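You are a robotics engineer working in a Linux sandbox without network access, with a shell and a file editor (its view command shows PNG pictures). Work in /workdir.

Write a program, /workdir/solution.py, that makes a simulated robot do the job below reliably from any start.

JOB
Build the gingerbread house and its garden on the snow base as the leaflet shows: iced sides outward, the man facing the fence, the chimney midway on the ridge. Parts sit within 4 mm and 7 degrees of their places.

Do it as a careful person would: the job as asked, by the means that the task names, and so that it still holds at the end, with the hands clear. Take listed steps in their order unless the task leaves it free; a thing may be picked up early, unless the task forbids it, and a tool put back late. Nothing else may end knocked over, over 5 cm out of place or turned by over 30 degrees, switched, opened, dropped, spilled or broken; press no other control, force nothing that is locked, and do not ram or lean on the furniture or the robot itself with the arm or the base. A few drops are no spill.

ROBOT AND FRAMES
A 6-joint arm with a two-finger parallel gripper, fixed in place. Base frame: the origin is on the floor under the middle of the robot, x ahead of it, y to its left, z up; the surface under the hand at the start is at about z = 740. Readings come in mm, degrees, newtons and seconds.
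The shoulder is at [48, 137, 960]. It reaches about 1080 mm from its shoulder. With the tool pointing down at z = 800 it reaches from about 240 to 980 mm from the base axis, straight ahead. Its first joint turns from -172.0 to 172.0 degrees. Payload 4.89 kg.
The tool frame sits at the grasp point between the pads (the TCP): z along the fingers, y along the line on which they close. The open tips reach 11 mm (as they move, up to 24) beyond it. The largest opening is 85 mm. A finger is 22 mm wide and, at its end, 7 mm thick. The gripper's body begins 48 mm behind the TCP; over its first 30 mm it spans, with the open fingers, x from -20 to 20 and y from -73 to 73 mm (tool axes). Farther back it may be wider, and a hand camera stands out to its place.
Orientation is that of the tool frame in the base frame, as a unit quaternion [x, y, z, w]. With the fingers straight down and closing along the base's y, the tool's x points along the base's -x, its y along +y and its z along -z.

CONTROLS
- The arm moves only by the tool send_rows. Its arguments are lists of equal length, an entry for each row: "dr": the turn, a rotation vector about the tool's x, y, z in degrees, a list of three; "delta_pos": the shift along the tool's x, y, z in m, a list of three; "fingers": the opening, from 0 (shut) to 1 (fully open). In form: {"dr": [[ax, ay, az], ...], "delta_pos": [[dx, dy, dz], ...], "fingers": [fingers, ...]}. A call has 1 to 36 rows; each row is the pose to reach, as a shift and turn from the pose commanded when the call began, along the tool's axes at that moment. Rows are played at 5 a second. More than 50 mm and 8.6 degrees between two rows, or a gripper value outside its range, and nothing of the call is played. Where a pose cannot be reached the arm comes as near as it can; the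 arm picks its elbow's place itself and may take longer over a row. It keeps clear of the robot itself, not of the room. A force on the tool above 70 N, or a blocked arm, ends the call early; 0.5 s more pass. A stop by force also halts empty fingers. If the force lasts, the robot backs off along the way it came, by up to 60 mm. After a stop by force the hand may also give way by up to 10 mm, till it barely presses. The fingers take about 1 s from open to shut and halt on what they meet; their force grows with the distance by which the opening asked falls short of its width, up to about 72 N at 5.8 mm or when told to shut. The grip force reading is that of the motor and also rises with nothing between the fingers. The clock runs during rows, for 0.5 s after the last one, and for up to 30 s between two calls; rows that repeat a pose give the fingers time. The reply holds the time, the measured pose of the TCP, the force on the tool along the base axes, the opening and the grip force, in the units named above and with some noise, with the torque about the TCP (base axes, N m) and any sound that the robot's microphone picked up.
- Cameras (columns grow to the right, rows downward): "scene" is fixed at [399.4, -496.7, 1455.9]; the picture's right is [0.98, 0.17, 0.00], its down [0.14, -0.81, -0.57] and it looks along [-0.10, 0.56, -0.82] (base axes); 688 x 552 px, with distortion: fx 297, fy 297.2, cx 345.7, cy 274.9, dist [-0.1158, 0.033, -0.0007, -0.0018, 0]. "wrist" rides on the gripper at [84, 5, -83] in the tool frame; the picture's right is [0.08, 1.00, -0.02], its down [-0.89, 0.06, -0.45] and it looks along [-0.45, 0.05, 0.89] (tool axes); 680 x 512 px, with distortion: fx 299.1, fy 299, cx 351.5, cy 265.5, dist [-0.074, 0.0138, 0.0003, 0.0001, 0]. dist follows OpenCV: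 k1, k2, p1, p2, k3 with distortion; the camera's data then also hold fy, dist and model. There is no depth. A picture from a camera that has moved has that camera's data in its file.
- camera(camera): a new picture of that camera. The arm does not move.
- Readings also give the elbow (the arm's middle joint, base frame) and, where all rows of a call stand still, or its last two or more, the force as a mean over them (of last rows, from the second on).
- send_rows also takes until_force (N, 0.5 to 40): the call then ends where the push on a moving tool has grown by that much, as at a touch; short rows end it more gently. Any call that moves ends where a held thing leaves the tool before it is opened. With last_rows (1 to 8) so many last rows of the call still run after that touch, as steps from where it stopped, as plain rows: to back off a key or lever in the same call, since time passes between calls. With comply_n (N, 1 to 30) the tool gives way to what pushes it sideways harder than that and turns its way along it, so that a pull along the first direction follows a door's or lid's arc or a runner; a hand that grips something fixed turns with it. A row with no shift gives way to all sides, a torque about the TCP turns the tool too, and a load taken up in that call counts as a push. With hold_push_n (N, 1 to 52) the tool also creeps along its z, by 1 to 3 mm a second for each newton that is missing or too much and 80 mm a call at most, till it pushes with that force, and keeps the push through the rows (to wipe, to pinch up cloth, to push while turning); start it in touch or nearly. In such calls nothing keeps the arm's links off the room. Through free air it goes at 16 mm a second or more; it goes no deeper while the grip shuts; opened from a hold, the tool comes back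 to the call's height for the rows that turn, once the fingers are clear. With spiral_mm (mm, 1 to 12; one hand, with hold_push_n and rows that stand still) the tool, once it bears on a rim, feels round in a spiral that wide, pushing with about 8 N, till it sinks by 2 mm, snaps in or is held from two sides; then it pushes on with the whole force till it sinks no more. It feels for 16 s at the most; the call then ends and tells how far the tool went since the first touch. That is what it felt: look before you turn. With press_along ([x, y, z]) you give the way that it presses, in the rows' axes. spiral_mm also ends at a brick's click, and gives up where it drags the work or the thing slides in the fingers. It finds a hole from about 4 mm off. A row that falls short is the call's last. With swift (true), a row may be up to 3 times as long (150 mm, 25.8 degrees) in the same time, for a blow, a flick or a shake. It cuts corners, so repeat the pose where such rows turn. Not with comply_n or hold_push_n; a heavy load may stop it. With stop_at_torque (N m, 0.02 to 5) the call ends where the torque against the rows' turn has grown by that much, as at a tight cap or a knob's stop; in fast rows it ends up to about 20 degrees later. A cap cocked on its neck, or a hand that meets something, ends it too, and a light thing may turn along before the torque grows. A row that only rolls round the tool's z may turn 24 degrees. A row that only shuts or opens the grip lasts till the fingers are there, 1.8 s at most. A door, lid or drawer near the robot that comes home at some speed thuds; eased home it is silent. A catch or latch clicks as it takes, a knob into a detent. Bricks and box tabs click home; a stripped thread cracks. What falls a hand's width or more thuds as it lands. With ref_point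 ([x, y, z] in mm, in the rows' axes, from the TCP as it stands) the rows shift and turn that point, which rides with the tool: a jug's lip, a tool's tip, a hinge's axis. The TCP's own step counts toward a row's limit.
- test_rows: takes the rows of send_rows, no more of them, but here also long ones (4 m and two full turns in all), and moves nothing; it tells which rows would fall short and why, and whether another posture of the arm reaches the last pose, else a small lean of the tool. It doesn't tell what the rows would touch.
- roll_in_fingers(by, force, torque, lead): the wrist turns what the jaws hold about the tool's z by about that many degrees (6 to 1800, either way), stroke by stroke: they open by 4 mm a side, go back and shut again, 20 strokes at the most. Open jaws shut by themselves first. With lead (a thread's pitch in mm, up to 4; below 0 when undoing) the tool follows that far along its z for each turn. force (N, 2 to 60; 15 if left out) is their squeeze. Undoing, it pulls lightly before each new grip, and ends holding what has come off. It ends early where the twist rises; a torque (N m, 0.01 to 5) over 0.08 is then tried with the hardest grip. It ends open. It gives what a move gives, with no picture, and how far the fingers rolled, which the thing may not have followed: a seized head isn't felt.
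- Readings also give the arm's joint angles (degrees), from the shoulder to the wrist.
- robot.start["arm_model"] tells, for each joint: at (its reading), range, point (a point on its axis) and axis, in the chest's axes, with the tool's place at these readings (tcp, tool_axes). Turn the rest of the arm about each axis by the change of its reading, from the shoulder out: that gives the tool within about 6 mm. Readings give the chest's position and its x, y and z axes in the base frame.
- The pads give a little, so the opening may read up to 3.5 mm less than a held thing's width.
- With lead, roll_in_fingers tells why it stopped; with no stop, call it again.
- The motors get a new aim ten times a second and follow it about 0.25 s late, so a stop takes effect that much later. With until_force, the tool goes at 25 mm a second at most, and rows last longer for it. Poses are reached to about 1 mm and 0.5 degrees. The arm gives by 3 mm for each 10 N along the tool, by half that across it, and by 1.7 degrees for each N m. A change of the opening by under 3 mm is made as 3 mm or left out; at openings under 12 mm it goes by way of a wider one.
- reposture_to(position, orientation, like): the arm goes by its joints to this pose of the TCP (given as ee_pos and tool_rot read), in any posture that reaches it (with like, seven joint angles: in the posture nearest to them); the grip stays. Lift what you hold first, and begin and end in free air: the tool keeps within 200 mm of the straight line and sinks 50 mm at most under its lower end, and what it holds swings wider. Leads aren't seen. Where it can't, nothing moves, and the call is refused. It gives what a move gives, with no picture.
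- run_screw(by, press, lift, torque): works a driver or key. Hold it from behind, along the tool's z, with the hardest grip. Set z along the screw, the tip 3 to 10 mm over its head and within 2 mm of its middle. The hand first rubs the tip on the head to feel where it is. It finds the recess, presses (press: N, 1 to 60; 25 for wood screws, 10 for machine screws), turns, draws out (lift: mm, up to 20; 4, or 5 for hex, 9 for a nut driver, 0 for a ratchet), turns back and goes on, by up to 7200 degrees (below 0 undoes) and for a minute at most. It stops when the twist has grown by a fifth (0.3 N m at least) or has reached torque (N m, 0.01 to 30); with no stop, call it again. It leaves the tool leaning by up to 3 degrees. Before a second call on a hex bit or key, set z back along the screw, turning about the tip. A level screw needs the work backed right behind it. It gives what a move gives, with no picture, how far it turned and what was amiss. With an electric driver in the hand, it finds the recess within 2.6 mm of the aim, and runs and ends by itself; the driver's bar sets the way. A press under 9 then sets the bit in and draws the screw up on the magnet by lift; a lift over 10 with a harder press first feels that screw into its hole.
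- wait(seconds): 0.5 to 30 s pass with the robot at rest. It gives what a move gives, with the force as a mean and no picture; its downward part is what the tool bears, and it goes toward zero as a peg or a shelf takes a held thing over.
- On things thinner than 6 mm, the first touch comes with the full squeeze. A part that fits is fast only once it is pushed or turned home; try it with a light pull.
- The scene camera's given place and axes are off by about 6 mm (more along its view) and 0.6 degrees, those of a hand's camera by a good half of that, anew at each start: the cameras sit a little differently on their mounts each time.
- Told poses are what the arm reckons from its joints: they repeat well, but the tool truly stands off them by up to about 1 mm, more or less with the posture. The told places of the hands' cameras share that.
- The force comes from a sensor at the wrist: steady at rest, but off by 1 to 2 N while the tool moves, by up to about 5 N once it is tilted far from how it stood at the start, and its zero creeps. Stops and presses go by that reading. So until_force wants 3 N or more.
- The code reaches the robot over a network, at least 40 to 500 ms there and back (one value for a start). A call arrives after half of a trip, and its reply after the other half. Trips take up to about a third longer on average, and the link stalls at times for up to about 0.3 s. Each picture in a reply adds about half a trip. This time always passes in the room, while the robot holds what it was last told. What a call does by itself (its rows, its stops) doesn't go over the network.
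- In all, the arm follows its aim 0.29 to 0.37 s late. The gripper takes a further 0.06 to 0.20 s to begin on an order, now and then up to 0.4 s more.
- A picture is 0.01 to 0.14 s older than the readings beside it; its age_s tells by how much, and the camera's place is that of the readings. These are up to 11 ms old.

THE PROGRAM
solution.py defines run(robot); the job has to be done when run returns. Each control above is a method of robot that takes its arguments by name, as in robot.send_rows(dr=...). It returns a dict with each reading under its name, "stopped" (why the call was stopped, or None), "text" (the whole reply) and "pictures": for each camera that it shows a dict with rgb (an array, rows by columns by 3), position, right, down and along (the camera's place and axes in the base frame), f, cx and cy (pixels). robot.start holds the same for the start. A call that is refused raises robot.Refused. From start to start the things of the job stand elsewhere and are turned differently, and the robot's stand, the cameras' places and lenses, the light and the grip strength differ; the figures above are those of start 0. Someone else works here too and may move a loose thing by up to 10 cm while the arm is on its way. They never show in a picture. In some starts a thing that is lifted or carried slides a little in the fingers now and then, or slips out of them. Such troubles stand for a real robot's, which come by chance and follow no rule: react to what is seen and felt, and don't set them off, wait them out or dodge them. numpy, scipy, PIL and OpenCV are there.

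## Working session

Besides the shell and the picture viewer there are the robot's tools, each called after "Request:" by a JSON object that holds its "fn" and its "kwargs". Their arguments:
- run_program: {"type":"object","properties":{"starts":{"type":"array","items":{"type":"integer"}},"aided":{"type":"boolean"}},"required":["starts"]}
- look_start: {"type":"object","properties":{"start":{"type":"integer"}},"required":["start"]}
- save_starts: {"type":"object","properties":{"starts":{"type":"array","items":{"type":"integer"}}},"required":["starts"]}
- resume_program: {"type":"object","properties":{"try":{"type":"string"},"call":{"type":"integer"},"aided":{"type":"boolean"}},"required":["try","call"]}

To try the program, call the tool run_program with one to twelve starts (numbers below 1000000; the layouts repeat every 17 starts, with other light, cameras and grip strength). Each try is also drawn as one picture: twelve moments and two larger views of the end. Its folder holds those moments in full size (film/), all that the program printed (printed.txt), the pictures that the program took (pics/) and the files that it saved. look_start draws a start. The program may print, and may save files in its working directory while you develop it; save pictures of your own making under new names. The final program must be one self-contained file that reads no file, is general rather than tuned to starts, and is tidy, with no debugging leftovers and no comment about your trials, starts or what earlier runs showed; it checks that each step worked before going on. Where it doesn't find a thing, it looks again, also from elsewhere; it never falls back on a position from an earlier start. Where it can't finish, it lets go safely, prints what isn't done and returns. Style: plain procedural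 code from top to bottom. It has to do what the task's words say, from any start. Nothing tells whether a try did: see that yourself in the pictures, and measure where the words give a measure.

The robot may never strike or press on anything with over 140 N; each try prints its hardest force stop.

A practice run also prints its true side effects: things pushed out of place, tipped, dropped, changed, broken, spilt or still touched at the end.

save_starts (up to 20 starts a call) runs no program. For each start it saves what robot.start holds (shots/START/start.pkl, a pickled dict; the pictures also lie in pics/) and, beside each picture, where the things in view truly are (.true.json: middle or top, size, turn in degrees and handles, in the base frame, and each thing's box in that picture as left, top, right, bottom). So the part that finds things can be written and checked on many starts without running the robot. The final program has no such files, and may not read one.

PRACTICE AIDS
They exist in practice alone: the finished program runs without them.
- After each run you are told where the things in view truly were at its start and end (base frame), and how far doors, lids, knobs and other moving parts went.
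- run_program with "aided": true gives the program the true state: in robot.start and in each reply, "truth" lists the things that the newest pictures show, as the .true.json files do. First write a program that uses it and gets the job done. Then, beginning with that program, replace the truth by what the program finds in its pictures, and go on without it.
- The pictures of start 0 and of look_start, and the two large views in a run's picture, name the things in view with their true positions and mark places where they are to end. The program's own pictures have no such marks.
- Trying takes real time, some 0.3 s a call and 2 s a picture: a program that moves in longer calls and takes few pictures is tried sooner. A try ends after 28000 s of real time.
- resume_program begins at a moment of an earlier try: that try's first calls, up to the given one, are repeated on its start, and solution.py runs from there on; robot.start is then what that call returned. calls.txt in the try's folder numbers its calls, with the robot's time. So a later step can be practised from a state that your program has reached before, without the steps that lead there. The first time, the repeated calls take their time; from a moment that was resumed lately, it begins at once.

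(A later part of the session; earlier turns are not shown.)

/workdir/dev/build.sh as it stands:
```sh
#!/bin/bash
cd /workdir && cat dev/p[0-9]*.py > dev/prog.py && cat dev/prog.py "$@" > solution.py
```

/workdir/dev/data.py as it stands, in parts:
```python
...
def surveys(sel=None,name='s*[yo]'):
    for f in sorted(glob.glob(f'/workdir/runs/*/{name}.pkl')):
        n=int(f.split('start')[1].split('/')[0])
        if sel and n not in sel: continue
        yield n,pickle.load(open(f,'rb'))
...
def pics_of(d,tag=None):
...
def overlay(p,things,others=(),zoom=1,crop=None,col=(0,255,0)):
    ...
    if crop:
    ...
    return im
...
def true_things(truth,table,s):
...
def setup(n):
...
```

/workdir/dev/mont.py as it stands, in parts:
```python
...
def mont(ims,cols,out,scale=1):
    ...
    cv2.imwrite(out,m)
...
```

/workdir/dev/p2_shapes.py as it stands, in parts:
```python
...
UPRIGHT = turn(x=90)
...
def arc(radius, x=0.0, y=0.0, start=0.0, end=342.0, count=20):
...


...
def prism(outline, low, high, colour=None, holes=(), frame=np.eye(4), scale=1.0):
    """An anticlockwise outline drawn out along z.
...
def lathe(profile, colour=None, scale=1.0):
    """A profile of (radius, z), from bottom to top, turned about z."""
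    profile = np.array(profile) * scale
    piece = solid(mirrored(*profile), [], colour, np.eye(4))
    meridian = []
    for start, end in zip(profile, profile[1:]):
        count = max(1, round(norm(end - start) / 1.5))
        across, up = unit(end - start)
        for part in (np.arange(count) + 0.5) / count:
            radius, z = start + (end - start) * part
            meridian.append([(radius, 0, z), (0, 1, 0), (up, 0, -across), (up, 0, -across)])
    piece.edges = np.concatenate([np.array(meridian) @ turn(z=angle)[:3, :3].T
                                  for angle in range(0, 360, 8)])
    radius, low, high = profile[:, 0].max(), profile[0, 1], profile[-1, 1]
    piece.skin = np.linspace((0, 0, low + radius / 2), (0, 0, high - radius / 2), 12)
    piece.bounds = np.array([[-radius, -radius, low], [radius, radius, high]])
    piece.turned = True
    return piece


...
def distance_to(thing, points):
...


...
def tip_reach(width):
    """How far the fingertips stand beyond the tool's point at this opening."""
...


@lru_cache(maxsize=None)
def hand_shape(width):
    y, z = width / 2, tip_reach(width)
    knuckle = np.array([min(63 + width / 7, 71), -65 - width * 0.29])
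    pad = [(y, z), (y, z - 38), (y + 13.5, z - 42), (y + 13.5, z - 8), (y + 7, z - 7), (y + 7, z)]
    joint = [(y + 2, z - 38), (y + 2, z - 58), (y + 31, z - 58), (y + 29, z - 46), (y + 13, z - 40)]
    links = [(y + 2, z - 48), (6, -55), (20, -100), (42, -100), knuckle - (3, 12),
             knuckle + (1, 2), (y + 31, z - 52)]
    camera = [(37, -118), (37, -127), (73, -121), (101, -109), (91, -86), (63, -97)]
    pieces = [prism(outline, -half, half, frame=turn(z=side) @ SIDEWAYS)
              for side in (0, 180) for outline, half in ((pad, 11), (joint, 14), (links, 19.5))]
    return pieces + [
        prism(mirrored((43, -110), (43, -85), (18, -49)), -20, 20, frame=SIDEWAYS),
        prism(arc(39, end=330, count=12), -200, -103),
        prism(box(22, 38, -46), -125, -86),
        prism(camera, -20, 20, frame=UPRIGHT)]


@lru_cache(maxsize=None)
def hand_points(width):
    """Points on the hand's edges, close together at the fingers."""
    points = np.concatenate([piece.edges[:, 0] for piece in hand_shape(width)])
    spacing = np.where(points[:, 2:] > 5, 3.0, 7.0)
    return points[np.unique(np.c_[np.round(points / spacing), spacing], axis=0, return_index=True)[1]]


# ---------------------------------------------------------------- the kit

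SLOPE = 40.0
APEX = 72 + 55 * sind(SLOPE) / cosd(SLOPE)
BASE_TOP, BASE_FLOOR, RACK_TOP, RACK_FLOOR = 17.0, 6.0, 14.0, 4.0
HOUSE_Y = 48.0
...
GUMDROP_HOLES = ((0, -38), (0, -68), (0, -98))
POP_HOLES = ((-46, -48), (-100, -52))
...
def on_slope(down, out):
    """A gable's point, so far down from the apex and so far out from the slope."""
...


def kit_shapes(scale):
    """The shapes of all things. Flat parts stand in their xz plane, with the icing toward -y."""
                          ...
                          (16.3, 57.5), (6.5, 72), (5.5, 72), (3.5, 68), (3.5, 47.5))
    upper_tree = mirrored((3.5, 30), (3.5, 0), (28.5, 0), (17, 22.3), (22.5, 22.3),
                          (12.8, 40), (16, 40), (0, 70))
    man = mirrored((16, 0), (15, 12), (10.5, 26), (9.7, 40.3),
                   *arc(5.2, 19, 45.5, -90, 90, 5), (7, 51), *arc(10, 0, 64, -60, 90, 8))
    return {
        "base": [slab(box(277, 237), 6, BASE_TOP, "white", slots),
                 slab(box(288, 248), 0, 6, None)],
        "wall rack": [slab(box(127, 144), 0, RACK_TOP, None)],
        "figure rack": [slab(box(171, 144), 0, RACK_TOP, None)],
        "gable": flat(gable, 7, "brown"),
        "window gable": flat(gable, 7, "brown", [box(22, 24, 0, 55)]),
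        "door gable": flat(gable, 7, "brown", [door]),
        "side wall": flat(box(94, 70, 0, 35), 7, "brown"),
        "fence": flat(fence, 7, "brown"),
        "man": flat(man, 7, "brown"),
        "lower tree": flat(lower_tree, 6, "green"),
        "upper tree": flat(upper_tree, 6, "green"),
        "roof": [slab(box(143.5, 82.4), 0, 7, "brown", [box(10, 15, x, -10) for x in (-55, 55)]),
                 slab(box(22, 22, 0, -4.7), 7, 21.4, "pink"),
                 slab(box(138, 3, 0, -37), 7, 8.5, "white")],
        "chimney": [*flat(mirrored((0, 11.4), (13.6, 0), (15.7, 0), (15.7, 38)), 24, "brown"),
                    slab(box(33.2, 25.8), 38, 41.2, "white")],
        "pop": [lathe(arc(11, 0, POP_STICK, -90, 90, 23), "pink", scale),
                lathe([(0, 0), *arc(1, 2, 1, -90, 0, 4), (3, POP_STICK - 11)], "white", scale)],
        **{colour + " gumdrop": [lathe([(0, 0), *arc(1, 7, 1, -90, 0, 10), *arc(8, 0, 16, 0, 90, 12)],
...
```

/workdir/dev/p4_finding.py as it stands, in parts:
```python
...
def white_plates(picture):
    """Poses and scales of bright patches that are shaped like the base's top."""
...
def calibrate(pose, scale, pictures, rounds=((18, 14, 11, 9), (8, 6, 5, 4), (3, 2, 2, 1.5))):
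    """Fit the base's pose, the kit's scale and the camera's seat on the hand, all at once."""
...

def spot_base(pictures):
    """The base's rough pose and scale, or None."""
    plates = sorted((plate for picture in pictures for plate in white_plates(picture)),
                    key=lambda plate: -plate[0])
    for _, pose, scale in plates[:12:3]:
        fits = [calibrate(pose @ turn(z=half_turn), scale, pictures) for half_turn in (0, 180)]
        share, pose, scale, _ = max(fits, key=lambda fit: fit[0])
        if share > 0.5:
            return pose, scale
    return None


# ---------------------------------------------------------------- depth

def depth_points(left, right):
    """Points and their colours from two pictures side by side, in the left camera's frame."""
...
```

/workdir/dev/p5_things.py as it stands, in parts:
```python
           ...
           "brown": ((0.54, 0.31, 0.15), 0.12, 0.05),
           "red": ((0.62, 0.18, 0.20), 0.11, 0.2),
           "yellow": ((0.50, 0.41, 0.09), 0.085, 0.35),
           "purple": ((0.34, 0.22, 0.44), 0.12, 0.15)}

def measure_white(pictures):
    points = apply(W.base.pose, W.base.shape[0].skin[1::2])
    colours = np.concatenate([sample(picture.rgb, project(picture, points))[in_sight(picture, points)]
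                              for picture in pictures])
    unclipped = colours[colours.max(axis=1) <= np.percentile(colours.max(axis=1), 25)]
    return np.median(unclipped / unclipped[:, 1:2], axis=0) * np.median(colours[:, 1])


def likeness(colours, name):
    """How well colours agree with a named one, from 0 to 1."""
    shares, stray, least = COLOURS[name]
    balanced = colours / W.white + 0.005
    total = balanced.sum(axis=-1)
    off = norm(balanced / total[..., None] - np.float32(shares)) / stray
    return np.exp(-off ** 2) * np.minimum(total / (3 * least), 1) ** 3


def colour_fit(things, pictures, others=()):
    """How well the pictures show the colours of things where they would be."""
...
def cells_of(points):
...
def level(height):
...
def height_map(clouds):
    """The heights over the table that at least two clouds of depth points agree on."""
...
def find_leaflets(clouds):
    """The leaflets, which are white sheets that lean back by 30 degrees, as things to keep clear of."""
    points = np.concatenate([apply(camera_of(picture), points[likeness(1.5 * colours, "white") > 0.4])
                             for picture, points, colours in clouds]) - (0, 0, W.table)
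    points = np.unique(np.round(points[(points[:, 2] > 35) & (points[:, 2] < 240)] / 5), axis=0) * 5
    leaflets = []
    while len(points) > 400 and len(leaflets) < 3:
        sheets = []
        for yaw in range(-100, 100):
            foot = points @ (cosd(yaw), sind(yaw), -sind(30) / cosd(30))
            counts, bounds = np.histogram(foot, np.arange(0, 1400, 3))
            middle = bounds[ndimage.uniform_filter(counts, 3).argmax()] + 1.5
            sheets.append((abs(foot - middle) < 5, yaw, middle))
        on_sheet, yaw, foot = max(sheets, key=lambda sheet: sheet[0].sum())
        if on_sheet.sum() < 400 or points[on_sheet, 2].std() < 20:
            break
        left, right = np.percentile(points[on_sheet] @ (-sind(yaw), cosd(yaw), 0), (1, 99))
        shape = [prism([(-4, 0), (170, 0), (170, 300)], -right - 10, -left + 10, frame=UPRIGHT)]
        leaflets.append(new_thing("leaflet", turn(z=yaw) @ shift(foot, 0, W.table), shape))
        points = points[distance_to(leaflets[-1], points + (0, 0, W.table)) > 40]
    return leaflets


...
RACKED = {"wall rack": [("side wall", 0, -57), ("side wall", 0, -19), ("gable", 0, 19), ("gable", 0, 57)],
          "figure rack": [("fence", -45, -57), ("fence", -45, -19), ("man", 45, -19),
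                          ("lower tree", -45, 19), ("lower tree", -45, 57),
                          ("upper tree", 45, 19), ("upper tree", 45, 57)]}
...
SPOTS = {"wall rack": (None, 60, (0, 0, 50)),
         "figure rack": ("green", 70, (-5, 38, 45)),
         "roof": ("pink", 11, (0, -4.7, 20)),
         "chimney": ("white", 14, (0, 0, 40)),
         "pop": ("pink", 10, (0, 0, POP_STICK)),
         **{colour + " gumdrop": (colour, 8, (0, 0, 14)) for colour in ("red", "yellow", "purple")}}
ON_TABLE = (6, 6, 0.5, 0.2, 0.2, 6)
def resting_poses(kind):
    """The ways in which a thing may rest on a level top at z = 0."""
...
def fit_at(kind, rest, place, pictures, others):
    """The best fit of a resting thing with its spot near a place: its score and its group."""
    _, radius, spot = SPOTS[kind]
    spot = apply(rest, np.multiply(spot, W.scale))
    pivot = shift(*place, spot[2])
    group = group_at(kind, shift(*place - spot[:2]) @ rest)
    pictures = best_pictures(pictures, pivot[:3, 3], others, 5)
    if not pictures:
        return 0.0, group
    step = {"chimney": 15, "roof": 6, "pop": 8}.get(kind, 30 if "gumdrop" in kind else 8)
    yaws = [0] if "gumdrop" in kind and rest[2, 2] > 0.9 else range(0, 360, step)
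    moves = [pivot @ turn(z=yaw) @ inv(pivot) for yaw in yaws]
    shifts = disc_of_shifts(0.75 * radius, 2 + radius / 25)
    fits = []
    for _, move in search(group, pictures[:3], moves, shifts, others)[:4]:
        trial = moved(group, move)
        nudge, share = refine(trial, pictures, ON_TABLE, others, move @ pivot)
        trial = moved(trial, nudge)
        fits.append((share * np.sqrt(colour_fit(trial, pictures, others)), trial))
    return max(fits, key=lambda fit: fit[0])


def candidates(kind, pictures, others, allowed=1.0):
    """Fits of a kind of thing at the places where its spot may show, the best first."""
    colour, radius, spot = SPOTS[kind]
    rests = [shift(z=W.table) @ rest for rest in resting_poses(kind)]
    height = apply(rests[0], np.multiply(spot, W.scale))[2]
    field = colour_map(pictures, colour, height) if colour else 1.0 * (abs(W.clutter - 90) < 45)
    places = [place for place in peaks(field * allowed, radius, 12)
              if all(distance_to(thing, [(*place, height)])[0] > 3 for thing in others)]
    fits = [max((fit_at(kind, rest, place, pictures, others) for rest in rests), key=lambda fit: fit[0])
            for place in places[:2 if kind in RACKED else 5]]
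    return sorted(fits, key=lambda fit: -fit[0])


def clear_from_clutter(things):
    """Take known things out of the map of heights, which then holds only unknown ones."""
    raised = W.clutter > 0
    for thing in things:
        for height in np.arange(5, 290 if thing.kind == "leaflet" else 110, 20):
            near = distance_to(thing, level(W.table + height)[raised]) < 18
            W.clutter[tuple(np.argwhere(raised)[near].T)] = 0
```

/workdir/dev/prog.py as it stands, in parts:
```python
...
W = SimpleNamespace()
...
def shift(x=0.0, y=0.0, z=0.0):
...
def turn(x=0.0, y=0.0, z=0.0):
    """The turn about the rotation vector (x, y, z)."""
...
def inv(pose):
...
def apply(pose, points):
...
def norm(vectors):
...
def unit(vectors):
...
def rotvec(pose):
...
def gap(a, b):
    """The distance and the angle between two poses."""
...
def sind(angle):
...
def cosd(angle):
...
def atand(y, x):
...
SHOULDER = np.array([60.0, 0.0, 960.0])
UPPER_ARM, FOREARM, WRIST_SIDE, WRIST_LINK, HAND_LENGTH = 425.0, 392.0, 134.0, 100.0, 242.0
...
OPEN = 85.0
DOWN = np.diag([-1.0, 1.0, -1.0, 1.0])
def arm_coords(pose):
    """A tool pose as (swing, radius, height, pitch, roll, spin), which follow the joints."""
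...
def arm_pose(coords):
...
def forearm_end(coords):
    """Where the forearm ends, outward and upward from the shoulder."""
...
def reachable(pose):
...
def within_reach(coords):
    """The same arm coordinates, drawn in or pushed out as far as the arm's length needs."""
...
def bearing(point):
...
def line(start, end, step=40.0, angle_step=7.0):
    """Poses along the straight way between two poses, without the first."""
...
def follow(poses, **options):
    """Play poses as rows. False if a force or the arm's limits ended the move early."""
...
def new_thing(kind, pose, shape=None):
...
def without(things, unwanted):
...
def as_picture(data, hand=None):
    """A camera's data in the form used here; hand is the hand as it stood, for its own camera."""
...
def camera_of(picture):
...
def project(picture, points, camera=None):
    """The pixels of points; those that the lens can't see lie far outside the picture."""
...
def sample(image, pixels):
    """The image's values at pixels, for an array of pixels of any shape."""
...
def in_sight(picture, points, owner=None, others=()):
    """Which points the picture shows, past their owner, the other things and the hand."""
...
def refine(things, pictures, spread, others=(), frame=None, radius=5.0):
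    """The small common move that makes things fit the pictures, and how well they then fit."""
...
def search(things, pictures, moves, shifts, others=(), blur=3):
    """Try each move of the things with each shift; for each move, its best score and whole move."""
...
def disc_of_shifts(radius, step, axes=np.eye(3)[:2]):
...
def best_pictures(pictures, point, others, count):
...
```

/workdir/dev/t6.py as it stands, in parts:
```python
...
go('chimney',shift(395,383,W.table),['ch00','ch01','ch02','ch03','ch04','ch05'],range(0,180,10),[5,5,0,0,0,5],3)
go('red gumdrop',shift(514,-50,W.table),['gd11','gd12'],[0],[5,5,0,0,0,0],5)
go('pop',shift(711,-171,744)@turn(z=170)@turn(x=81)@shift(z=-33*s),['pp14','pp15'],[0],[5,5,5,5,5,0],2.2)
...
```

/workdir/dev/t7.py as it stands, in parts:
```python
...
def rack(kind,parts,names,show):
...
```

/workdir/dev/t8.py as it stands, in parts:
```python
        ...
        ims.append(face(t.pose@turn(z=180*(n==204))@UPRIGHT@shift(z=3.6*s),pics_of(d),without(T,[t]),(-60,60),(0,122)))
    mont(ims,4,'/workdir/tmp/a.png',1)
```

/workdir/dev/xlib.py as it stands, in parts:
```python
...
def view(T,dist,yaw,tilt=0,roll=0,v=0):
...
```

```bash
cd /workdir && python - <<'E'
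p='/workdir/dev/p2_shapes.py'; s=open(p).read()
a=s.index("@lru_cache(maxsize=None)\ndef hand_points"); b=s.index("# ---------------------------------------------------------------- the kit")
s=s[:a]+'''@lru_cache(maxsize=None)
def hand_points(width):
    """Points on the hand's surface, and the room that each needs; least at the fingertips."""
    hand = SimpleNamespace(pose=np.eye(4), shape=hand_shape(width))
    lattice = np.mgrid[-60:101:10, -70:71:10, -200:-30:10].reshape(3, -1).T
    faces = lattice[abs(distance_to(hand, lattice) + 4) < 5]
    points = np.concatenate([*[piece.edges[:, 0] for piece in hand.shape], faces])
    spacing = np.select([points[:, 2:] > tip_reach(width) - 9, points[:, 2:] > -36], [2.5, 5.0], 10.0)
    points = points[np.unique(np.c_[np.round(points / spacing), spacing], axis=0, return_index=True)[1]]
    return points, np.interp(tip_reach(width) - points[:, 2], [10, 60, 110], [0, 1.5, 6])


def edge_points(shape):
    points = np.concatenate([piece.edges[:, 0] for piece in shape])
    return points[::len(points) // 300 + 1]


def ball_round(thing):
    """The middle and the radius of a ball that holds the thing."""
    corners = np.concatenate([apply(piece.frame, piece.bounds) for piece in thing.shape])
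    return apply(thing.pose, (corners.min(0) + corners.max(0)) / 2), norm(np.ptp(corners, axis=0)) / 2


'''+s[b:]
open(p,'w').write(s)

p='/workdir/dev/p5_things.py'; s=open(p).read()
s=s.replace('''        if on_sheet.sum() < 400 or points[on_sheet, 2].std() < 20:
            break
        left, right = np.percentile(points[on_sheet] @ (-sind(yaw), cosd(yaw), 0), (1, 99))
        shape = [prism([(-4, 0), (170, 0), (170, 300)], -right - 10, -left + 10, frame=UPRIGHT)]
''','''        counts, bounds = np.histogram(points[on_sheet] @ (sind(yaw), -cosd(yaw), 0), range(-1500, 1500, 10))
        stretches = ndimage.label(ndimage.binary_closing(counts > 5, iterations=2))[0]
        stretch = stretches == np.bincount(stretches, counts * (stretches > 0)).argmax()
        if counts[stretch].sum() < 300 or points[on_sheet, 2].std() < 20:
            break
        sides = bounds[:-1][stretch].min() - 5, bounds[1:][stretch].max() + 5
        shape = [prism([(-4, 0), (170, 0), (170, 300)], *sides, frame=UPRIGHT)]
''')
s=s.replace('''def candidates(kind, pictures, others, allowed=1.0):''','''def candidates(kind, pictures, others):''').replace("field * allowed","field")
s=s.replace('''    fits = [max((fit_at(kind, rest, place, pictures, others) for rest in rests), key=lambda fit: fit[0])
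            for place in places[:2 if kind in RACKED else 5]]
    return''','''    fits = []
    for place in places[:6]:
        fits.append(max((fit_at(kind, rest, place, pictures, others) for rest in rests),
                        key=lambda fit: fit[0]))
        if fits[-1][0] > 0.48 and "gumdrop" not in kind:
            break
    return''')
open(p,'w').write(s)
E
cat > dev/p6_travel.py <<'E'


# ---------------------------------------------------------------- keeping clear

class Trouble(Exception):
    """A step did not work."""


ROOMY = 25.0


def arm_points(tool):
    """Points along the wrist's links and the forearm."""
    coords = arm_coords(tool)
    end = forearm_end(coords)
    bend = np.clip((norm(end) ** 2 + UPPER_ARM ** 2 - FOREARM ** 2) / (2 * norm(end) * UPPER_ARM), -1, 1)
    rise = atand(end[1], end[0]) + np.degrees(np.arccos(bend))
    corners = apply(shift(*SHOULDER) @ turn(z=coords[0]), [
        (UPPER_ARM * cosd(rise), 0, UPPER_ARM * sind(rise)), (end[0], 0, end[1]), (end[0], WRIST_SIDE, end[1])])
    corners = np.r_[corners, apply(tool, [(0, 0, -HAND_LENGTH), (0, 0, -200)])]
    return np.linspace(corners[:-1], corners[1:], 9).reshape(-1, 3)


def clearance(tool, width, things, load=None):
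    """How far the arm, the hand and a load, as points in the tool's frame, stay from everything."""
    points, room = hand_points(round(width))
    links = arm_points(tool)
    load = np.empty((0, 3)) if load is None else load
    points = np.r_[apply(tool, points), links, apply(tool, load)]
    room = np.r_[room, np.full(len(links), 68.0), np.zeros(len(load))]
    height = points[:, 2] - room - W.table
    least = min(ROOMY, height.min(), max(3.0, (height - W.clutter[cells_of(points)]).min()))
    for thing in things:
        middle, radius = ball_round(thing)
        near = norm(points - middle) < radius + room + least
        if near.any():
            least = min(least, (distance_to(thing, points[near]) - room[near]).min())
    return least


def surroundings():
    return without(W.things, [W.held])


def load_points():
    return apply(inv(W.grip), edge_points(W.held.shape)) if W.held else None


# ---------------------------------------------------------------- getting about

def sweep(start, end):
    """Poses that take the arm evenly from one set of arm coordinates to another."""
    for count in range(1, 300):
        poses = [arm_pose(within_reach(coords)) for coords in np.linspace(start, end, count + 1)]
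        steps = (gap(a, b) for a, b in zip(poses, poses[1:]))
        if all(distance < 35 and angle < 7 for distance, angle in steps):
            return poses[1:] + poses[-1:]
    raise Trouble("there is no smooth way there")


def travel(target):
    """Go to a pose in free air, over whatever is in the way."""
    start, end = arm_coords(W.tool), arm_coords(target)
    things, load, width = surroundings(), load_points(), max(W.width, W.opening)
    wanted = min(20, *(clearance(pose, width, things, load) - 1.5 for pose in (W.tool, target)))
    ways = []
    for height in np.arange(max(start[2], end[2]), max(start[2], end[2], W.table + 430) + 1, 30):
        corners = [start, *[np.r_[coords[:2], height, coords[3:]] for coords in (start, end)], end]
        poses = [pose for a, b in zip(corners, corners[1:]) if abs(a - b).max() > 0.1 for pose in sweep(a, b)]
        room = min((clearance(pose, width, things, load) for pose in poses), default=ROOMY)
        ways.append((room, poses + [target]))
        if room >= wanted:
            break
    room, poses = max(ways, key=lambda way: way[0])
    if room < min(wanted, 2) or not follow(poses):
        raise Trouble("the arm's way is blocked")


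def glide(target, step=15.0, **options):
    return follow(line(W.tool, target, step), **options)


def settle(target):
    """Go straight to a near pose and take out what is left of the arm's error."""
    for _ in range(4):
        distance, angle = gap(W.tool, target)
        if distance < 0.25 and angle < 0.2:
            break
        if not glide(target):
            raise Trouble("the hand was stopped")


def set_fingers(opening):
    if abs(opening - W.opening) > 0.5:
        W.opening = float(np.clip(opening, 0, OPEN))
        follow([W.tool] * 3)


# ---------------------------------------------------------------- looking

def take_picture():
    hand = new_thing("hand", W.tool, hand_shape(round(W.width))[:-1])
    if W.held:
        W.held.pose = W.tool @ inv(W.grip)
    return as_picture(W.robot.camera(camera="wrist")["pictures"]["wrist"], hand)


def view_of(point, distance, pitch, roll, spin):
    """Arm coordinates from which the hand's camera sees a point past the fingers."""
    spot = apply(W.mount, distance * unit(np.array([0, -0.15, 1])))
    coords = np.array([bearing(point), 600, 900, pitch, roll, spin], float)
    for _ in range(8):
        miss = apply(turn(z=-coords[0]), point - apply(arm_pose(coords), spot))
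        coords[:3] += atand(miss[1], norm((point - SHOULDER)[:2])), miss[0], miss[2]
    return coords


def roomy_pose(coords):
    """The nearest pose, inward and upward, at which the open hand has ample room; or None."""
    for back in range(0, 161, 20):
        pose = arm_pose(within_reach(np.add(coords, [0, -0.6 * back, back, 0, 0, 0])))
        if reachable(pose) and clearance(pose, OPEN, W.things) >= ROOMY:
            return pose
    return None


def pictures_from(views):
    pictures = []
    for pose in map(roomy_pose, views):
        if pose is not None:
            travel(pose)
            set_fingers(OPEN)
            pictures.append(take_picture())
    return pictures


def scan(swings, radius, pitch=0):
    """Take pairs of pictures from high up, and note their depth points."""
    for swing in swings:
        for left in pictures_from([(swing, radius, W.table + 330, pitch, 0, 0)]):
            travel(shift(*40 * left.told[:3, 0]) @ W.tool)
            W.clouds.append((left, *depth_points(left, take_picture())))
    W.things = [thing for thing in W.things if thing.kind != "leaflet"] + find_leaflets(W.clouds)
    W.heights = height_map(W.clouds)
    update_clutter()


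def look_at(point, distance=230, count=2):
    spin = float(np.clip(arm_coords(W.tool)[5], -150, 150))
    leans = [(5, -12), (5, 12), (25, 0), (-15, 0)][:count]
    return pictures_from([view_of(point, distance, pitch, roll, spin) for pitch, roll in leans])


# ---------------------------------------------------------------- the survey

BASE_VIEWS = ((300, 0, 0, 0), (280, 22, 0, 0), (250, 0, -20, 80), (250, 15, 0, 160),
              (250, -20, 0, 0), (250, 0, 20, -80), (250, 0, 0, -160))


def best_plate(pictures):
    plates = [plate for picture in pictures for plate in white_plates(picture)]
    return max(plates, key=lambda plate: plate[0])[1:] if plates else None


def find_base():
    """Scan the table, find the base and set the camera right by it."""
    plate = best_plate([as_picture(W.robot.camera(camera="scene")["pictures"]["scene"])])
    middle = bearing((plate[0] if plate else W.tool)[:3, 3])
    for aside in (0, 50, -50):
        scan(middle + aside + np.array([-65, -38, -11, 16]), 430)
        scan(middle + aside + np.array([28, 10, -8, -26, -44, -62]), 750)
        pictures = [cloud[0] for cloud in W.clouds]
        plate = best_plate(pictures)
        if plate:
            pose, scale = plate
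            pictures += pictures_from([view_of(apply(pose, (0, 0, 40)), *view) for view in BASE_VIEWS])
            fits = [calibrate(pose @ turn(z=half_turn), scale, pictures) for half_turn in (0, 180)]
            share, pose, scale, seat = max(fits, key=lambda fit: fit[0])
            if share > 0.58:
                W.mount_error, W.scale, W.table, W.shapes = seat, scale, pose[2, 3], kit_shapes(scale)
                W.base = new_thing("base", pose)
                W.white = measure_white(pictures)
                W.things, W.built = [W.base, *find_leaflets(W.clouds)], [W.base]
                W.heights = height_map(W.clouds)
                update_clutter()
                return pictures
    raise Trouble("the snow base was not found")


def find(kind, pictures):
    """A further thing of that kind, as its group, or None. Doubtful places get a close look."""
    fits = candidates(kind, pictures, W.things)
    scores = [fit[0] for fit in fits] + [0, 0]
    if scores[0] > 0.33 and scores[0] - scores[1] > 0.27:
        return fits[0][1]
    closer = []
    for score, group in fits[:3]:
        if score > max(0.12, scores[0] - 0.27):
            spot = apply(group[0].pose, np.multiply(SPOTS[kind][2], W.scale))
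            views = look_at(spot, 200 + SPOTS[kind][1], 3)
            closer += [fit_at(kind, shift(z=W.table) @ rest, spot[:2], views, W.things)
                       for rest in resting_poses(kind)]
    score, group = max(closer, key=lambda fit: fit[0], default=(0, None))
    return group if score > 0.35 else None


def find_parts(pictures):
    missing = ["wall rack", "figure rack", "roof", "roof", "chimney", "pop", "pop",
               "red gumdrop", "yellow gumdrop", "purple gumdrop"]
    swings = bearing(W.base.pose[:3, 3]) + np.arange(-80, 51, 18)
    for further in ([], [(swing, 760, W.table + 260, 25, 0, 160) for swing in swings],
                    [(swing, 400, W.table + 260, -10, 0, 0) for swing in swings[::-1]]):
        if missing:
            pictures += pictures_from(further)
        for kind in list(missing):
            group = find(kind, pictures)
            if group:
                W.things += group
                missing.remove(kind)
                update_clutter()
E
python - <<'E'
p='/workdir/dev/p5_things.py'; s=open(p).read()
a=s.index("def clear_from_clutter")
s=s[:a]+'''def update_clutter():
    """Take the known things out of the map of heights; what is left, widened, is clutter."""
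    W.heights[W.heights < 26] = 0
    for thing in W.things:
        raised = np.nonzero(W.heights)
        rises = np.arange(5, 290 if thing.kind == "leaflet" else 110, 20)
        columns = level(W.table)[raised] + rises[:, None, None] * (0, 0, 1)
        W.heights[raised] *= distance_to(thing, columns).min(axis=0) > 22
    W.clutter = ndimage.maximum_filter(ndimage.grey_opening(W.heights, 2), 5)
'''
s=s.replace("abs(W.clutter - 90)","abs(W.heights - 90)")
open(p,'w').write(s)
p='/workdir/dev/p4_finding.py'; s=open(p).read()
a=s.index("def spot_base"); b=s.index("# ---------------------------------------------------------------- depth")
open(p,'w').write(s[:a]+s[b:])
E
cat > dev/p7_icing.py <<'E'


# ---------------------------------------------------------------- telling the iced sides

def strokes(*lines):
    """Points (x, z) along lines on a face and along their mirror images."""
    points = np.concatenate([np.linspace(line[:2], line[2:], 8) for line in lines])
    return np.r_[points, points * (-1, 1)]


# For each kind: points on the icing, and for each of them a bare point close by.
ICING = {"gable": (strokes((4, 104.2, 24, 87.7), (26, 86, 46, 69.6), (48, 64, 48, 40)),
                   strokes((7, 95, 22, 82.5), (24, 80.5, 41, 66.5), (42, 62, 42, 42))),
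         "side wall": (strokes((14, 50, 29, 50), (14, 44, 29, 44), (14, 36, 29, 36)),
                       strokes((0, 50, 5, 50), (38, 44, 42, 44), (0, 36, 5, 36))),
         "man": (strokes((4, 65, 4, 66.5), (0, 56.5, 4, 58.5), (18, 43, 18, 48)),
                 strokes((0, 68, 0, 71), (3, 51, 6, 48), (11, 44, 11, 47)))}
GABLE_DOT = strokes((0, 84, 2, 87)), strokes((10, 81, 13, 86))


def contrast(pose, marks, pictures, others):
    """The log ratios of the colours at marks to those beside them on the face toward -y.

    Also returns how much of the face was seen, where 1 is one whole good view.
    """
    marked, bare = (apply(pose, np.insert(points, 1, -3.7, axis=1) * W.scale) for points in marks)
    total, seen = np.zeros(3), 0.0
    for picture in pictures:
        way = camera_of(picture)[:3, 3] - marked.mean(axis=0)
        facing = -unit(way) @ pose[:3, 1]
        if facing > 0.3:
            both = in_sight(picture, marked, None, others) & in_sight(picture, bare, None, others)
            colours = [sample(picture.rgb, project(picture, points[both])) + 8 for points in (marked, bare)]
            weight = min(1.0, facing * 400 / norm(way)) ** 3 / len(marked)
            total += weight * np.log(colours[0] / colours[1]).sum(axis=0)
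            seen += weight * both.sum()
    return total / (seen + 1e-3), seen


def iced_evidence(part, pictures):
    """Above zero if the icing is on the part's side toward -y, below zero if on the other."""
    evidence = 0.0
    for sign, pose in ((1, part.pose), (-1, part.pose @ turn(z=180))):
        ratios, seen = contrast(pose, ICING[part.kind], pictures, without(W.things, [part]))
        evidence += sign * np.clip((ratios[1] - 0.13) / 0.1, -1, 2) * min(1.0, seen / 0.4)
    return evidence


def door_evidence(gable, pictures):
    """Above zero if the dot under the gable's apex is red, as over the door; below if yellow."""
    ratios, seen = contrast(gable.pose, GABLE_DOT, pictures, without(W.things, [gable]))
    return np.clip((ratios[0] - 2 * ratios[1]) / 0.2, -2, 2) * min(1.0, seen / 0.3)


def view_from(point, direction, distance):
    """Arm coordinates that put the camera about that way from a point, looking at it."""
    views = []
    for pitch, roll, spin in product((-20, 0, 20, 35), (-25, 0, 25), range(-160, 161, 40)):
        coords = within_reach(view_of(point, distance, pitch, roll, spin))
        camera = arm_pose(coords) @ W.mount
        way = unit(camera[:3, 3] - point)
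        cost = 60 * norm(way - direction) + (abs(pitch) + abs(roll)) / 10
        views.append((cost + 200 * max(0, 0.87 + way @ camera[:3, 2]), coords))
    views.sort(key=lambda view: view[0])
    return next((coords for _, coords in views if reachable(arm_pose(coords))
                 and clearance(arm_pose(coords), OPEN, W.things) >= ROOMY), views[0][1])


def study_rack(rack):
    """Turn the models of a rack's one-sided parts as their icing lies, and name the gables."""
    group = [thing for thing in W.things if thing is rack
             or any(thing.kind == kind for kind, _, _ in RACKED[rack.kind])]
    parts = [part for part in group if part.kind in ICING]
    gables = [part for part in parts if part.kind == "gable"]
    middle = np.mean([apply(part.pose, (0, 0, 55)) for part in parts], axis=0)
    pictures = []
    for aside, rise in ((0, 1.25), (0.6, 1.1), (-0.6, 1.7)):
        ways = [unit(rack.pose[:3, :3] @ (aside, side, rise)) for side in (-1, 1)]
        pictures += pictures_from([view_from(middle, way, 190 + 25 * len(gables)) for way in ways])
        move = refine(group, pictures, ON_TABLE, W.things)[0]
        for thing in group:
            thing.pose = move @ thing.pose
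        evidence = [iced_evidence(part, pictures) for part in parts]
        for part, value in zip(parts, evidence):
            part.pose = part.pose @ turn(z=180 * (value < 0))
        if gables:
            evidence.append(door_evidence(gables[0], pictures) - door_evidence(gables[1], pictures))
        if min(np.abs(evidence)) > 1.2:
            break
    for gable, kind in zip(gables[::1 if evidence[-1] > 0 else -1], ("door gable", "window gable")):
        gable.kind, gable.shape = kind, W.shapes[kind]
E
cat > dev/p8_plan.py <<'E'


# ---------------------------------------------------------------- choosing a grip

def twins(kind):
    """The turns that leave a kind of part looking the same."""
    if kind == "pop" or "gumdrop" in kind:
        return [turn(z=angle) for angle in range(0, 360, 15)]
    return [np.eye(4), turn(z=180)] if kind in ("fence", "lower tree", "upper tree", "chimney") else [np.eye(4)]


@lru_cache(maxsize=None)
def grips_for(kind, scale):
    """Ways to hold a part, the firmest first: a cost, the tool's pose on the part, and the width."""
    part = new_thing(kind, np.eye(4))
    handle = new_thing(kind, np.eye(4), [part.shape[kind in ("roof", "pop")]])
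    middle = ball_round(handle)[0]
    found = []
    for spin in (0, 90) if kind in ("roof", "chimney") else (0,):
        frame = shift(*middle) @ turn(z=spin)
        half = abs(apply(inv(frame), edge_points(handle.shape))).max(axis=0)
        step = max(1.0, half.max() / 20)
        face = disc_of_shifts(norm(half), step, np.eye(3)[::2])
        face = face[distance_to(handle, apply(frame, face + (0, half[1] - 0.5, 0))) < 0.1]
        if handle.shape[0].turned:
            face = face[abs(face[:, 0]) < 0.1]
        body = apply(inv(frame), edge_points(part.shape))
        body = body[abs(body[:, 1]) > half[1] + 1.5]
        tips = disc_of_shifts(norm(half) + 8, max(1.5, half.max() / 14), np.eye(3)[::2])
        for lean, tip in product(range(-80, 81, 10), tips):
            fingers = shift(*tip) @ turn(y=lean) @ DOWN
            across, _, along = ((face - tip) @ fingers[:3, :3]).T
            touched = (abs(across) < 9.5) & (along < -1) & (along > -37)
            if touched.sum() < 3 or along[abs(across) < 20].min() < -45:
                continue
            beside = (body - tip) @ fingers[:3, :3]
            if ((abs(beside[:, 0]) < 13 + 9 * (beside[:, 2] < -36)) & (beside[:, 2] < 2)).any():
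                continue
            patch = np.c_[across, along][touched]
            spread = norm(patch - patch.mean(axis=0)).mean()
            lever = half[0] + abs(face[touched, 0].mean())
            cost = 0.5 * lever / (spread + 0.5) + abs(patch[:, 0].mean()) / 6 + (0.5 if spin == 0 else 0)
            for side in (0, 180):
                tool = frame @ fingers @ turn(z=side) @ shift(z=-tip_reach(2 * half[1]))
                found.append((cost + abs(lean) / 40, tool, 2 * half[1]))
    return sorted(found, key=lambda grip: grip[0])


def pose_cost(tool, width, way_out, things):
    """How awkward it is to grip or let go at a pose and to move the part along way_out."""
    path = [tool, tool @ shift(z=-20), tool @ shift(z=-45), shift(*15 * way_out) @ tool, shift(*35 * way_out) @ tool]
    if tool[2, 2] > -0.3 or not all(map(reachable, path)):
        return np.inf
    room = ROOMY
    for pose in path:
        room = min(room, clearance(pose, width, things))
        if room < 1:
            return np.inf
    coords = arm_coords(tool)
    return (9 / room + 3 * (1 + tool[2, 2]) + max(0, abs(coords[5]) - 150) / 15
            + max(0, norm(forearm_end(coords)) - 780) / 15)


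def level_twin(part):
    """The poses that a part can't be told from; a lying round part keeps its y axis level."""
    axis = part.pose[:3, 2]
    if len(twins(part.kind)) <= 2 or abs(axis[2]) > 0.9:
        return [part.pose @ twin for twin in twins(part.kind)]
    pose = part.pose @ turn(z=atand(part.pose[2, 1], part.pose[2, 0]))
    return [pose, pose @ turn(z=180)]


def plan_move(part, places):
    """The grip that suits both the part where it is and one of the places, or None."""
    things = without(W.things, [part])
    starts = level_twin(part)
    ends = [(place, place @ twin) for place in places for twin in twins(part.kind)]
    best, least = None, np.inf
    for cost, grip, width in grips_for(part.kind, W.scale):
        if cost + 1.5 >= least:
            break
        taking = [pose_cost(start @ grip, width + SLACK, np.eye(3)[2], things) for start in starts]
        cost += min(taking)
        if cost + 0.7 < least:
            putting = [pose_cost(end @ grip, width + SLACK, end[:3, 2], things) for _, end in ends]
            if cost + min(putting) < least:
                least = cost + min(putting)
                place, end = ends[np.argmin(putting)]
                best = SimpleNamespace(grip=grip, width=width, start=starts[np.argmin(taking)],
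                                       end=inv(W.base.pose) @ end, cost=least)
    return best


SLACK = 8.0


def places_for(kind):
    """Where the parts of a kind belong, in the base's own frame."""
    def at(x, y, yaw=0, z=0.0):
        return shift(x * W.scale, y * W.scale, (BASE_FLOOR + z) * W.scale) @ turn(z=yaw)

    roof_x, roof_z = on_slope(42.5, 0)
    return {"window gable": [at(0, HOUSE_Y + 55, 180)],
            "side wall": [at(51.5 * side, HOUSE_Y, 90 * side) for side in (-1, 1)],
            "door gable": [at(0, HOUSE_Y - 55)],
            "roof": [at(roof_x * side, HOUSE_Y, 90 * side, roof_z) @ turn(x=SLOPE) for side in (-1, 1)],
            "chimney": [at(0, HOUSE_Y, 0, APEX + 7 / cosd(SLOPE) - 11.4)],
            "lower tree": [at(108 * side, HOUSE_Y) for side in (-1, 1)],
            "upper tree": [at(108 * side, HOUSE_Y, 90, 17.5) for side in (-1, 1)],
            "red gumdrop": [at(*GUMDROP_HOLES[0])],
            "yellow gumdrop": [at(*GUMDROP_HOLES[1])],
            "purple gumdrop": [at(*GUMDROP_HOLES[2])],
            "pop": [at(*hole) for hole in POP_HOLES],
            "man": [at(88, -52)],
            "fence": [at(58 * side, -102) for side in (-1, 1)]}[kind]


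STEPS = ("window gable", "side wall", "door gable", "roof", "chimney", "lower tree", "upper tree",
         "purple gumdrop", "yellow gumdrop", "red gumdrop", "pop", "man", "fence")
E
dev/build.sh; cat > dev/t11.py <<'E'
from data import *
import time,prog
np.set_printoptions(precision=2,suppress=True,linewidth=200)
for n,d in surveys(eval(sys.argv[1]),'stereo'):
    setup(n); P=pics_of(d,'survey'); Q=pics_of(d,'pair'); C=pics_of(d,'cal'); t0=time.time()
    W.white=measure_white(P+C); clouds=[(p,*depth_points(p,q)) for p,q in zip(P,Q)]
    W.heights=height_map(clouds); L=find_leaflets(clouds); W.things=[W.base]+L; update_clutter()
    print(n,'leaf',[(np.round(apply(l.pose,[0,-l.shape[0].bounds[:,2].mean(),0])[:2]),round(rotvec(l.pose)[2]),round(np.ptp(l.shape[0].bounds[:,2]))) for l in L],end=' ')
    for kind in list(SPOTS)+['roof','pop']:
        F=candidates(kind,P+C,W.things); W.things+=F[0][1]; update_clutter(); print(kind[:4],np.array([f[0] for f in F[:2]]),end=' ')
    print(round(time.time()-t0))
    T=true_things(d['start']['truth'],W.table,W.scale)
    for t in W.things:
        if t.kind in ICING:
            u=min(T,key=lambda u:gap(u.pose,t.pose)[0]); t.kind,t.pose,t.shape=u.kind,u.pose,u.shape
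    pickle.dump(([(t.kind,t.pose,t.shape if t.kind=='leaflet' else None) for t in W.things],W.clutter),open(f'/workdir/tmp/world{n}.pkl','wb'))
E
export OMP_NUM_THREADS=1 OPENBLAS_NUM_THREADS=1; (python dev/t11.py 204,205,206,207,208 > tmp/o1 2>&1 & python dev/t11.py 209,210,211,212 > tmp/o2 2>&1; wait); cat tmp/o1 tmp/o2 | sed 's/array//g'
```

```text
204 leaf [(([853., 395.]), 1, 470), (([ 960., -428.]), 5, 470)] wall [0.72] figu [0.5] roof [0.66] chim [0.68] pop [0.54] red  [0.78 0.4 ] yell [0.48 0.39] purp [0.82 0.31] roof [0.59] pop [0.58] 19
205 leaf [(([856., 290.]), -1, 480), (([ 843., -460.]), -3, 340), (([1075., -198.]), -2, 370)] wall [0.54] figu [0.38] roof [0.51] chim [0.59] pop [0.52 0.48] red  [0.67 0.27] yell [0.35 0.32] purp [0.84 0.29] roof [0.5  0.07] pop [0.48 0.18] 24
206 leaf [(([796., 417.]), 4, 450), (([ 905., -438.]), 3, 420)] wall [0.59 0.19] figu [0.42] roof [0.55] chim [0.54] pop [0.54] red  [0.8 0.3] yell [0.67 0.47] purp [0.84 0.47] roof [0.5  0.06] pop [0.53] 23
207 leaf [(([717., 523.]), 39, 460)] wall [0.59] figu [0.45 0.08] roof [0.54] chim [0.55] pop [0.59] red  [0.26 0.15] yell [0.45 0.18] purp [0.82 0.27] roof [0.56] pop [0.59] 20
208 leaf [(([957., 219.]), 2, 460), (([ 991., -628.]), 1, 240)] wall [0.67] figu [0.52] roof [0.6] chim [0.65] pop [0.66] red  [0.77 0.13] yell [0.72 0.33] purp [0.91 0.29] roof [0.54 0.07] pop [0.55] 19
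209 leaf [(([852., 370.]), -2, 470), (([ 826., -454.]), -5, 370)] wall [0.55 0.16] figu [0.47] roof [0.59] chim [0.56] pop [0.59] red  [0.5  0.37] yell [0.63 0.5 ] purp [0.82 0.33] roof [0.47 0.06] pop [0.56] 23
210 leaf [(([873., 235.]), -1, 470), (([ 851., -576.]), -4, 260)] wall [0.64] figu [0.46 0.07] roof [0.69] chim [0.6] pop [0.62 0.29] red  [0.86 0.34] yell [0.52 0.5 ] purp [0.87 0.36] roof [0.68] pop [0.62] 23
211 leaf [(([811., 472.]), 8, 400), (([ 916., -266.]), 6, 230)] wall [0.7] figu [0.37] roof [0.55] chim [0.66] pop [0.57] red  [0.82 0.07] yell [0.72 0.3 ] purp [0.92 0.3 ] roof [0.57 0.08] pop [0.61] 20
212 leaf [(([ 921., -481.]), -37, 470), (([  459., -1085.]), -39, 220)] wall [0.5] figu [0.37 0.05] roof [0.55] chim [0.52] pop [0.67] red  [0.71 0.47] yell [0.49 0.38] purp [0.8 0.3] roof [0.53 0.07] pop [0.63] 23
```

```bash
cd /workdir && cat >> dev/data.py <<'E'
def world(n):
    setup(n); T,W.clutter=pickle.load(open(f'/workdir/tmp/world{n}.pkl','rb')); W.things=[new_thing(*t) for t in T]; W.base=W.things[0]; W.held=None
np.set_printoptions(precision=2,suppress=True,linewidth=200)
E
cat > dev/t12.py <<'E'
from data import *
ims=[]
for n,d in surveys(None,'stereo'):
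    world(n); P=pics_of(d,'survey')+pics_of(d,'cal'); W.white=measure_white(P)
    K=[t for t in W.things if 'gum' not in t.kind]
    for kind in ('red gumdrop','yellow gumdrop'):
        F=candidates(kind,P,K)
        for sc,g in (F*4)[:4]:
            b=best_pictures(P,g[0].pose[:3,3]+[0,0,12],K,1)
            im=overlay(b[0],g,zoom=3,crop=110) if b else np.zeros((110,110,3),np.uint8); cv2.putText(im,f'{n} {sc:.2f} {g[0].pose[2,2]:.0f}',(2,12),0,.45,(255,0,0),1); ims.append(im)
mont(ims,16,'/workdir/tmp/a.png',1)
E
python dev/t12.py
```

```text
(no output)
```

View /workdir/tmp/a.png

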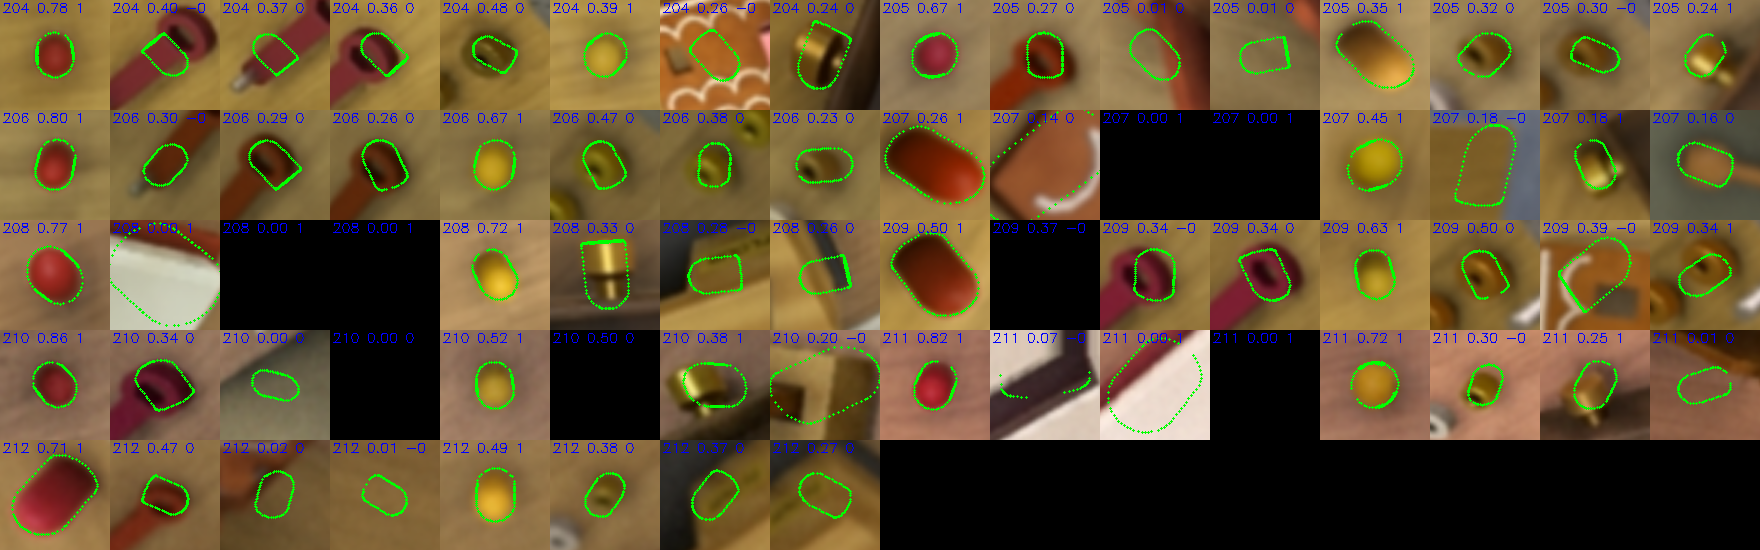

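```bash
cd /workdir && python - <<'E'
p='/workdir/dev/p2_shapes.py'; s=open(p).read()
s=s.replace("    piece.skin = np.linspace((0, 0, low + radius / 2), (0, 0, high - radius / 2), 12)\n","""    heights = np.linspace(min((low + high) / 2, high - 1.4 * radius), high - 0.5 * radius, 20)
    piece.skin = np.c_[arc(0.4 * radius, end=2600), heights]
""")
open(p,'w').write(s)
p='/workdir/dev/p5_things.py'; s=open(p).read()
s=s.replace('''    off = norm(balanced / total[..., None] - np.float32(shares)) / stray
    return np.exp(-off ** 2) *''','''    tint, named = balanced / total[..., None] - 1 / 3, np.subtract(shares, 1 / 3)
    if name not in ("white", "pink"):
        tint *= np.minimum(1, norm(named) / (norm(tint) + 1e-6))[..., None]
    return np.exp(-(norm(tint - named) / stray) ** 2) *''')
s=s.replace('"yellow": ((0.50, 0.41, 0.09), 0.085, 0.35)','"yellow": ((0.50, 0.40, 0.10), 0.08, 0.42)').replace('"red": ((0.62, 0.18, 0.20), 0.11, 0.2)','"red": ((0.61, 0.19, 0.20), 0.12, 0.25)')
s=s.replace('''        fits.append((share * np.sqrt(colour_fit(trial, pictures, others)), trial))''','''        fits.append((usual * share * np.sqrt(colour_fit(trial, pictures, others)), trial))''')
s=s.replace('''    fits = []
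    for _, move in search(''','''    usual = np.interp(norm(place - W.base.pose[:2, 3]), (600, 900), (1, 0.6))
    usual *= 1 if kind == "pop" or rest[2, 2] > 0.9 else 0.85
    fits = []
    for _, move in search(''')
open(p,'w').write(s)
E
dev/build.sh; cat > dev/t13.py <<'E'
from data import *
import time,prog
for n in eval(sys.argv[1]):
    world(n); W.built=[W.base]; print('==',n); t00=time.time()
    for kind in STEPS:
        places=places_for(kind)
        while places:
            t0=time.time(); parts=[t for t in without(W.things,W.built) if t.kind==kind]
            pl=[(plan_move(t,[W.base.pose@p for p in places]),t) for t in parts]; pl=[x for x in pl if x[0]]
            if not pl: print(kind,'NO PLAN',round(time.time()-t0,1)); t=parts[0]; t.pose=W.base.pose@places.pop(); W.built.append(t); continue
            p,t=min(pl,key=lambda x:x[0].cost); th=without(W.things,[t]); a,b=p.start@p.grip,W.base.pose@p.end@p.grip
            if len(sys.argv)<3 or p.cost>float(sys.argv[2]): print(f'{kind:14s} {len(grips_for(kind,W.scale))} cost {p.cost:.1f} tip',np.round(apply(p.grip,[0,0,tip_reach(p.width)])/W.scale),'lean',round(atand(norm(p.grip[:2,2]),-p.grip[2,2])),np.round(arm_coords(a)[3:]),np.round(arm_coords(b)[3:]),'room %.1f %.1f'%(clearance(a,p.width+8,th),clearance(b,p.width+8,th)),round(time.time()-t0,1))
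            t.pose=W.base.pose@p.end; W.built.append(t); places=[q for q in places if gap(q,p.end)[0]>1]
    print('total',round(time.time()-t00))
E
export OMP_NUM_THREADS=1 OPENBLAS_NUM_THREADS=1; (python dev/t11.py 204,205,206,207,208 > tmp/o1 2>&1 & python dev/t11.py 209,210,211,212 > tmp/o2 2>&1; wait); cat tmp/o1 tmp/o2 | sed 's/.*red/red/'; timeout 400 python dev/t13.py 205,
```

```text
red  [0.85 0.24] yell [0.43 0.26] purp [0.87 0.29] roof [0.59] pop [0.58] 19
red  [0.72 0.19] yell [0.38 0.25] purp [0.85 0.25] roof [0.5  0.07] pop [0.47 0.18] 27
red  [0.87 0.18] yell [0.7  0.19] purp [0.86 0.42] roof [0.5  0.06] pop [0.52] 28
red  [0.6  0.18] yell [0.56 0.2 ] purp [0.83 0.24] roof [0.56] pop [0.59] 25
red  [0.86 0.17] yell [0.79 0.26] purp [0.93 0.23] roof [0.54 0.07] pop [0.54] 23
red  [0.66 0.21] yell [0.63 0.34] purp [0.88 0.29] roof [0.48 0.06] pop [0.56] 24
red  [0.89 0.18] yell [0.58 0.31] purp [0.91 0.31] roof [0.68] pop [0.61] 26
red  [0.9  0.13] yell [0.78 0.2 ] purp [0.94 0.25] roof [0.57 0.08] pop [0.6] 23
red  [0.73 0.25] yell [0.54 0.2 ] purp [0.82 0.25] roof [0.53 0.07] pop [0.63] 28
```

```bash
cd /workdir && export OMP_NUM_THREADS=1 OPENBLAS_NUM_THREADS=1; timeout 100 python -u dev/t13.py 205, ; python - <<'E'
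import sys,time; sys.path.insert(0,'dev')
from data import *
world(205); print(len(hand_points(15)[0]))
t=W.base.pose@shift(z=60)@DOWN
import cProfile
cProfile.run('for k in range(200): clearance(t,15,W.things)',sort='tottime',filename='tmp/p')
import pstats; pstats.Stats('tmp/p').sort_stats('cumtime').print_stats(10)
E
```

```text
== 205
window gable   10194 cost 4.2 tip [ 0.  0. 80.] lean 0 [  0.   0. -40.] [  0.   0. -77.] room 10.2 25.0 1.1
side wall      13740 cost 4.3 tip [ 0.  0. 35.] lean 0 [  0.   0. -34.] [ 0.  0. 10.] room 6.8 22.6 9.4
side wall      13740 cost 9.2 tip [34.  0. 62.] lean 0 [  0.   0. 146.] [ 0.  0. 19.] room 4.2 25.0 9.5
door gable     10194 cost 3.5 tip [ 0.  0. 72.] lean 0 [  0.   0. -38.] [  0.   0. 105.] room 25.0 25.0 1.0
roof           6784 cost 2.6 tip [ 0. -5. 19.] lean 0 [  0.   0. -23.] [ -5.  40. -97.] room 18.2 23.7 1.6
roof           6784 cost 2.6 tip [ 0. -5. 19.] lean 0 [ -0.  -0. 125.] [-23. -34. 127.] room 17.5 23.7 0.3
chimney        63640 cost 2.9 tip [-0. -3. 21.] lean 20 [ 18.   9. -26.] [19. -5. 15.] room 15.3 16.2 7.8
lower tree     16270 cost 3.1 tip [ 0.  0. 33.] lean 0 [ 0. -0. 84.] [  0.   0. 112.] room 9.2 20.7 1.5
lower tree     16270 cost 2.9 tip [ 0.  0. 26.] lean 0 [ 0. -0. 85.] [  0.   0. -85.] room 14.8 13.9 0.0
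1090
Tue Jan  5 00:27:06 2027    tmp/p

         267803 function calls in 0.333 seconds

   Ordered by: cumulative time
   List reduced from 97 to 10 due to restriction <10>

   ncalls  tottime  percall  cumtime  percall filename:lineno(function)
        1    0.000    0.000    0.333    0.333 {built-in method builtins.exec}
        1    0.000    0.000    0.333    0.333 <string>:1(<module>)
      200    0.047    0.000    0.333    0.002 /workdir/dev/prog.py:931(clearance)
    11200    0.006    0.000    0.127    0.000 /workdir/dev/prog.py:45(norm)
    37600    0.106    0.000    0.106    0.000 {method 'reduce' of 'numpy.ufunc' objects}
     5000    0.020    0.000    0.096    0.000 /workdir/dev/prog.py:329(ball_round)
      400    0.001    0.000    0.048    0.000 /workdir/dev/prog.py:264(distance_to)
    13400    0.033    0.000    0.035    0.000 /workdir/dev/prog.py:41(apply)
      600    0.018    0.000    0.034    0.000 /workdir/dev/prog.py:248(piece_distance)
```

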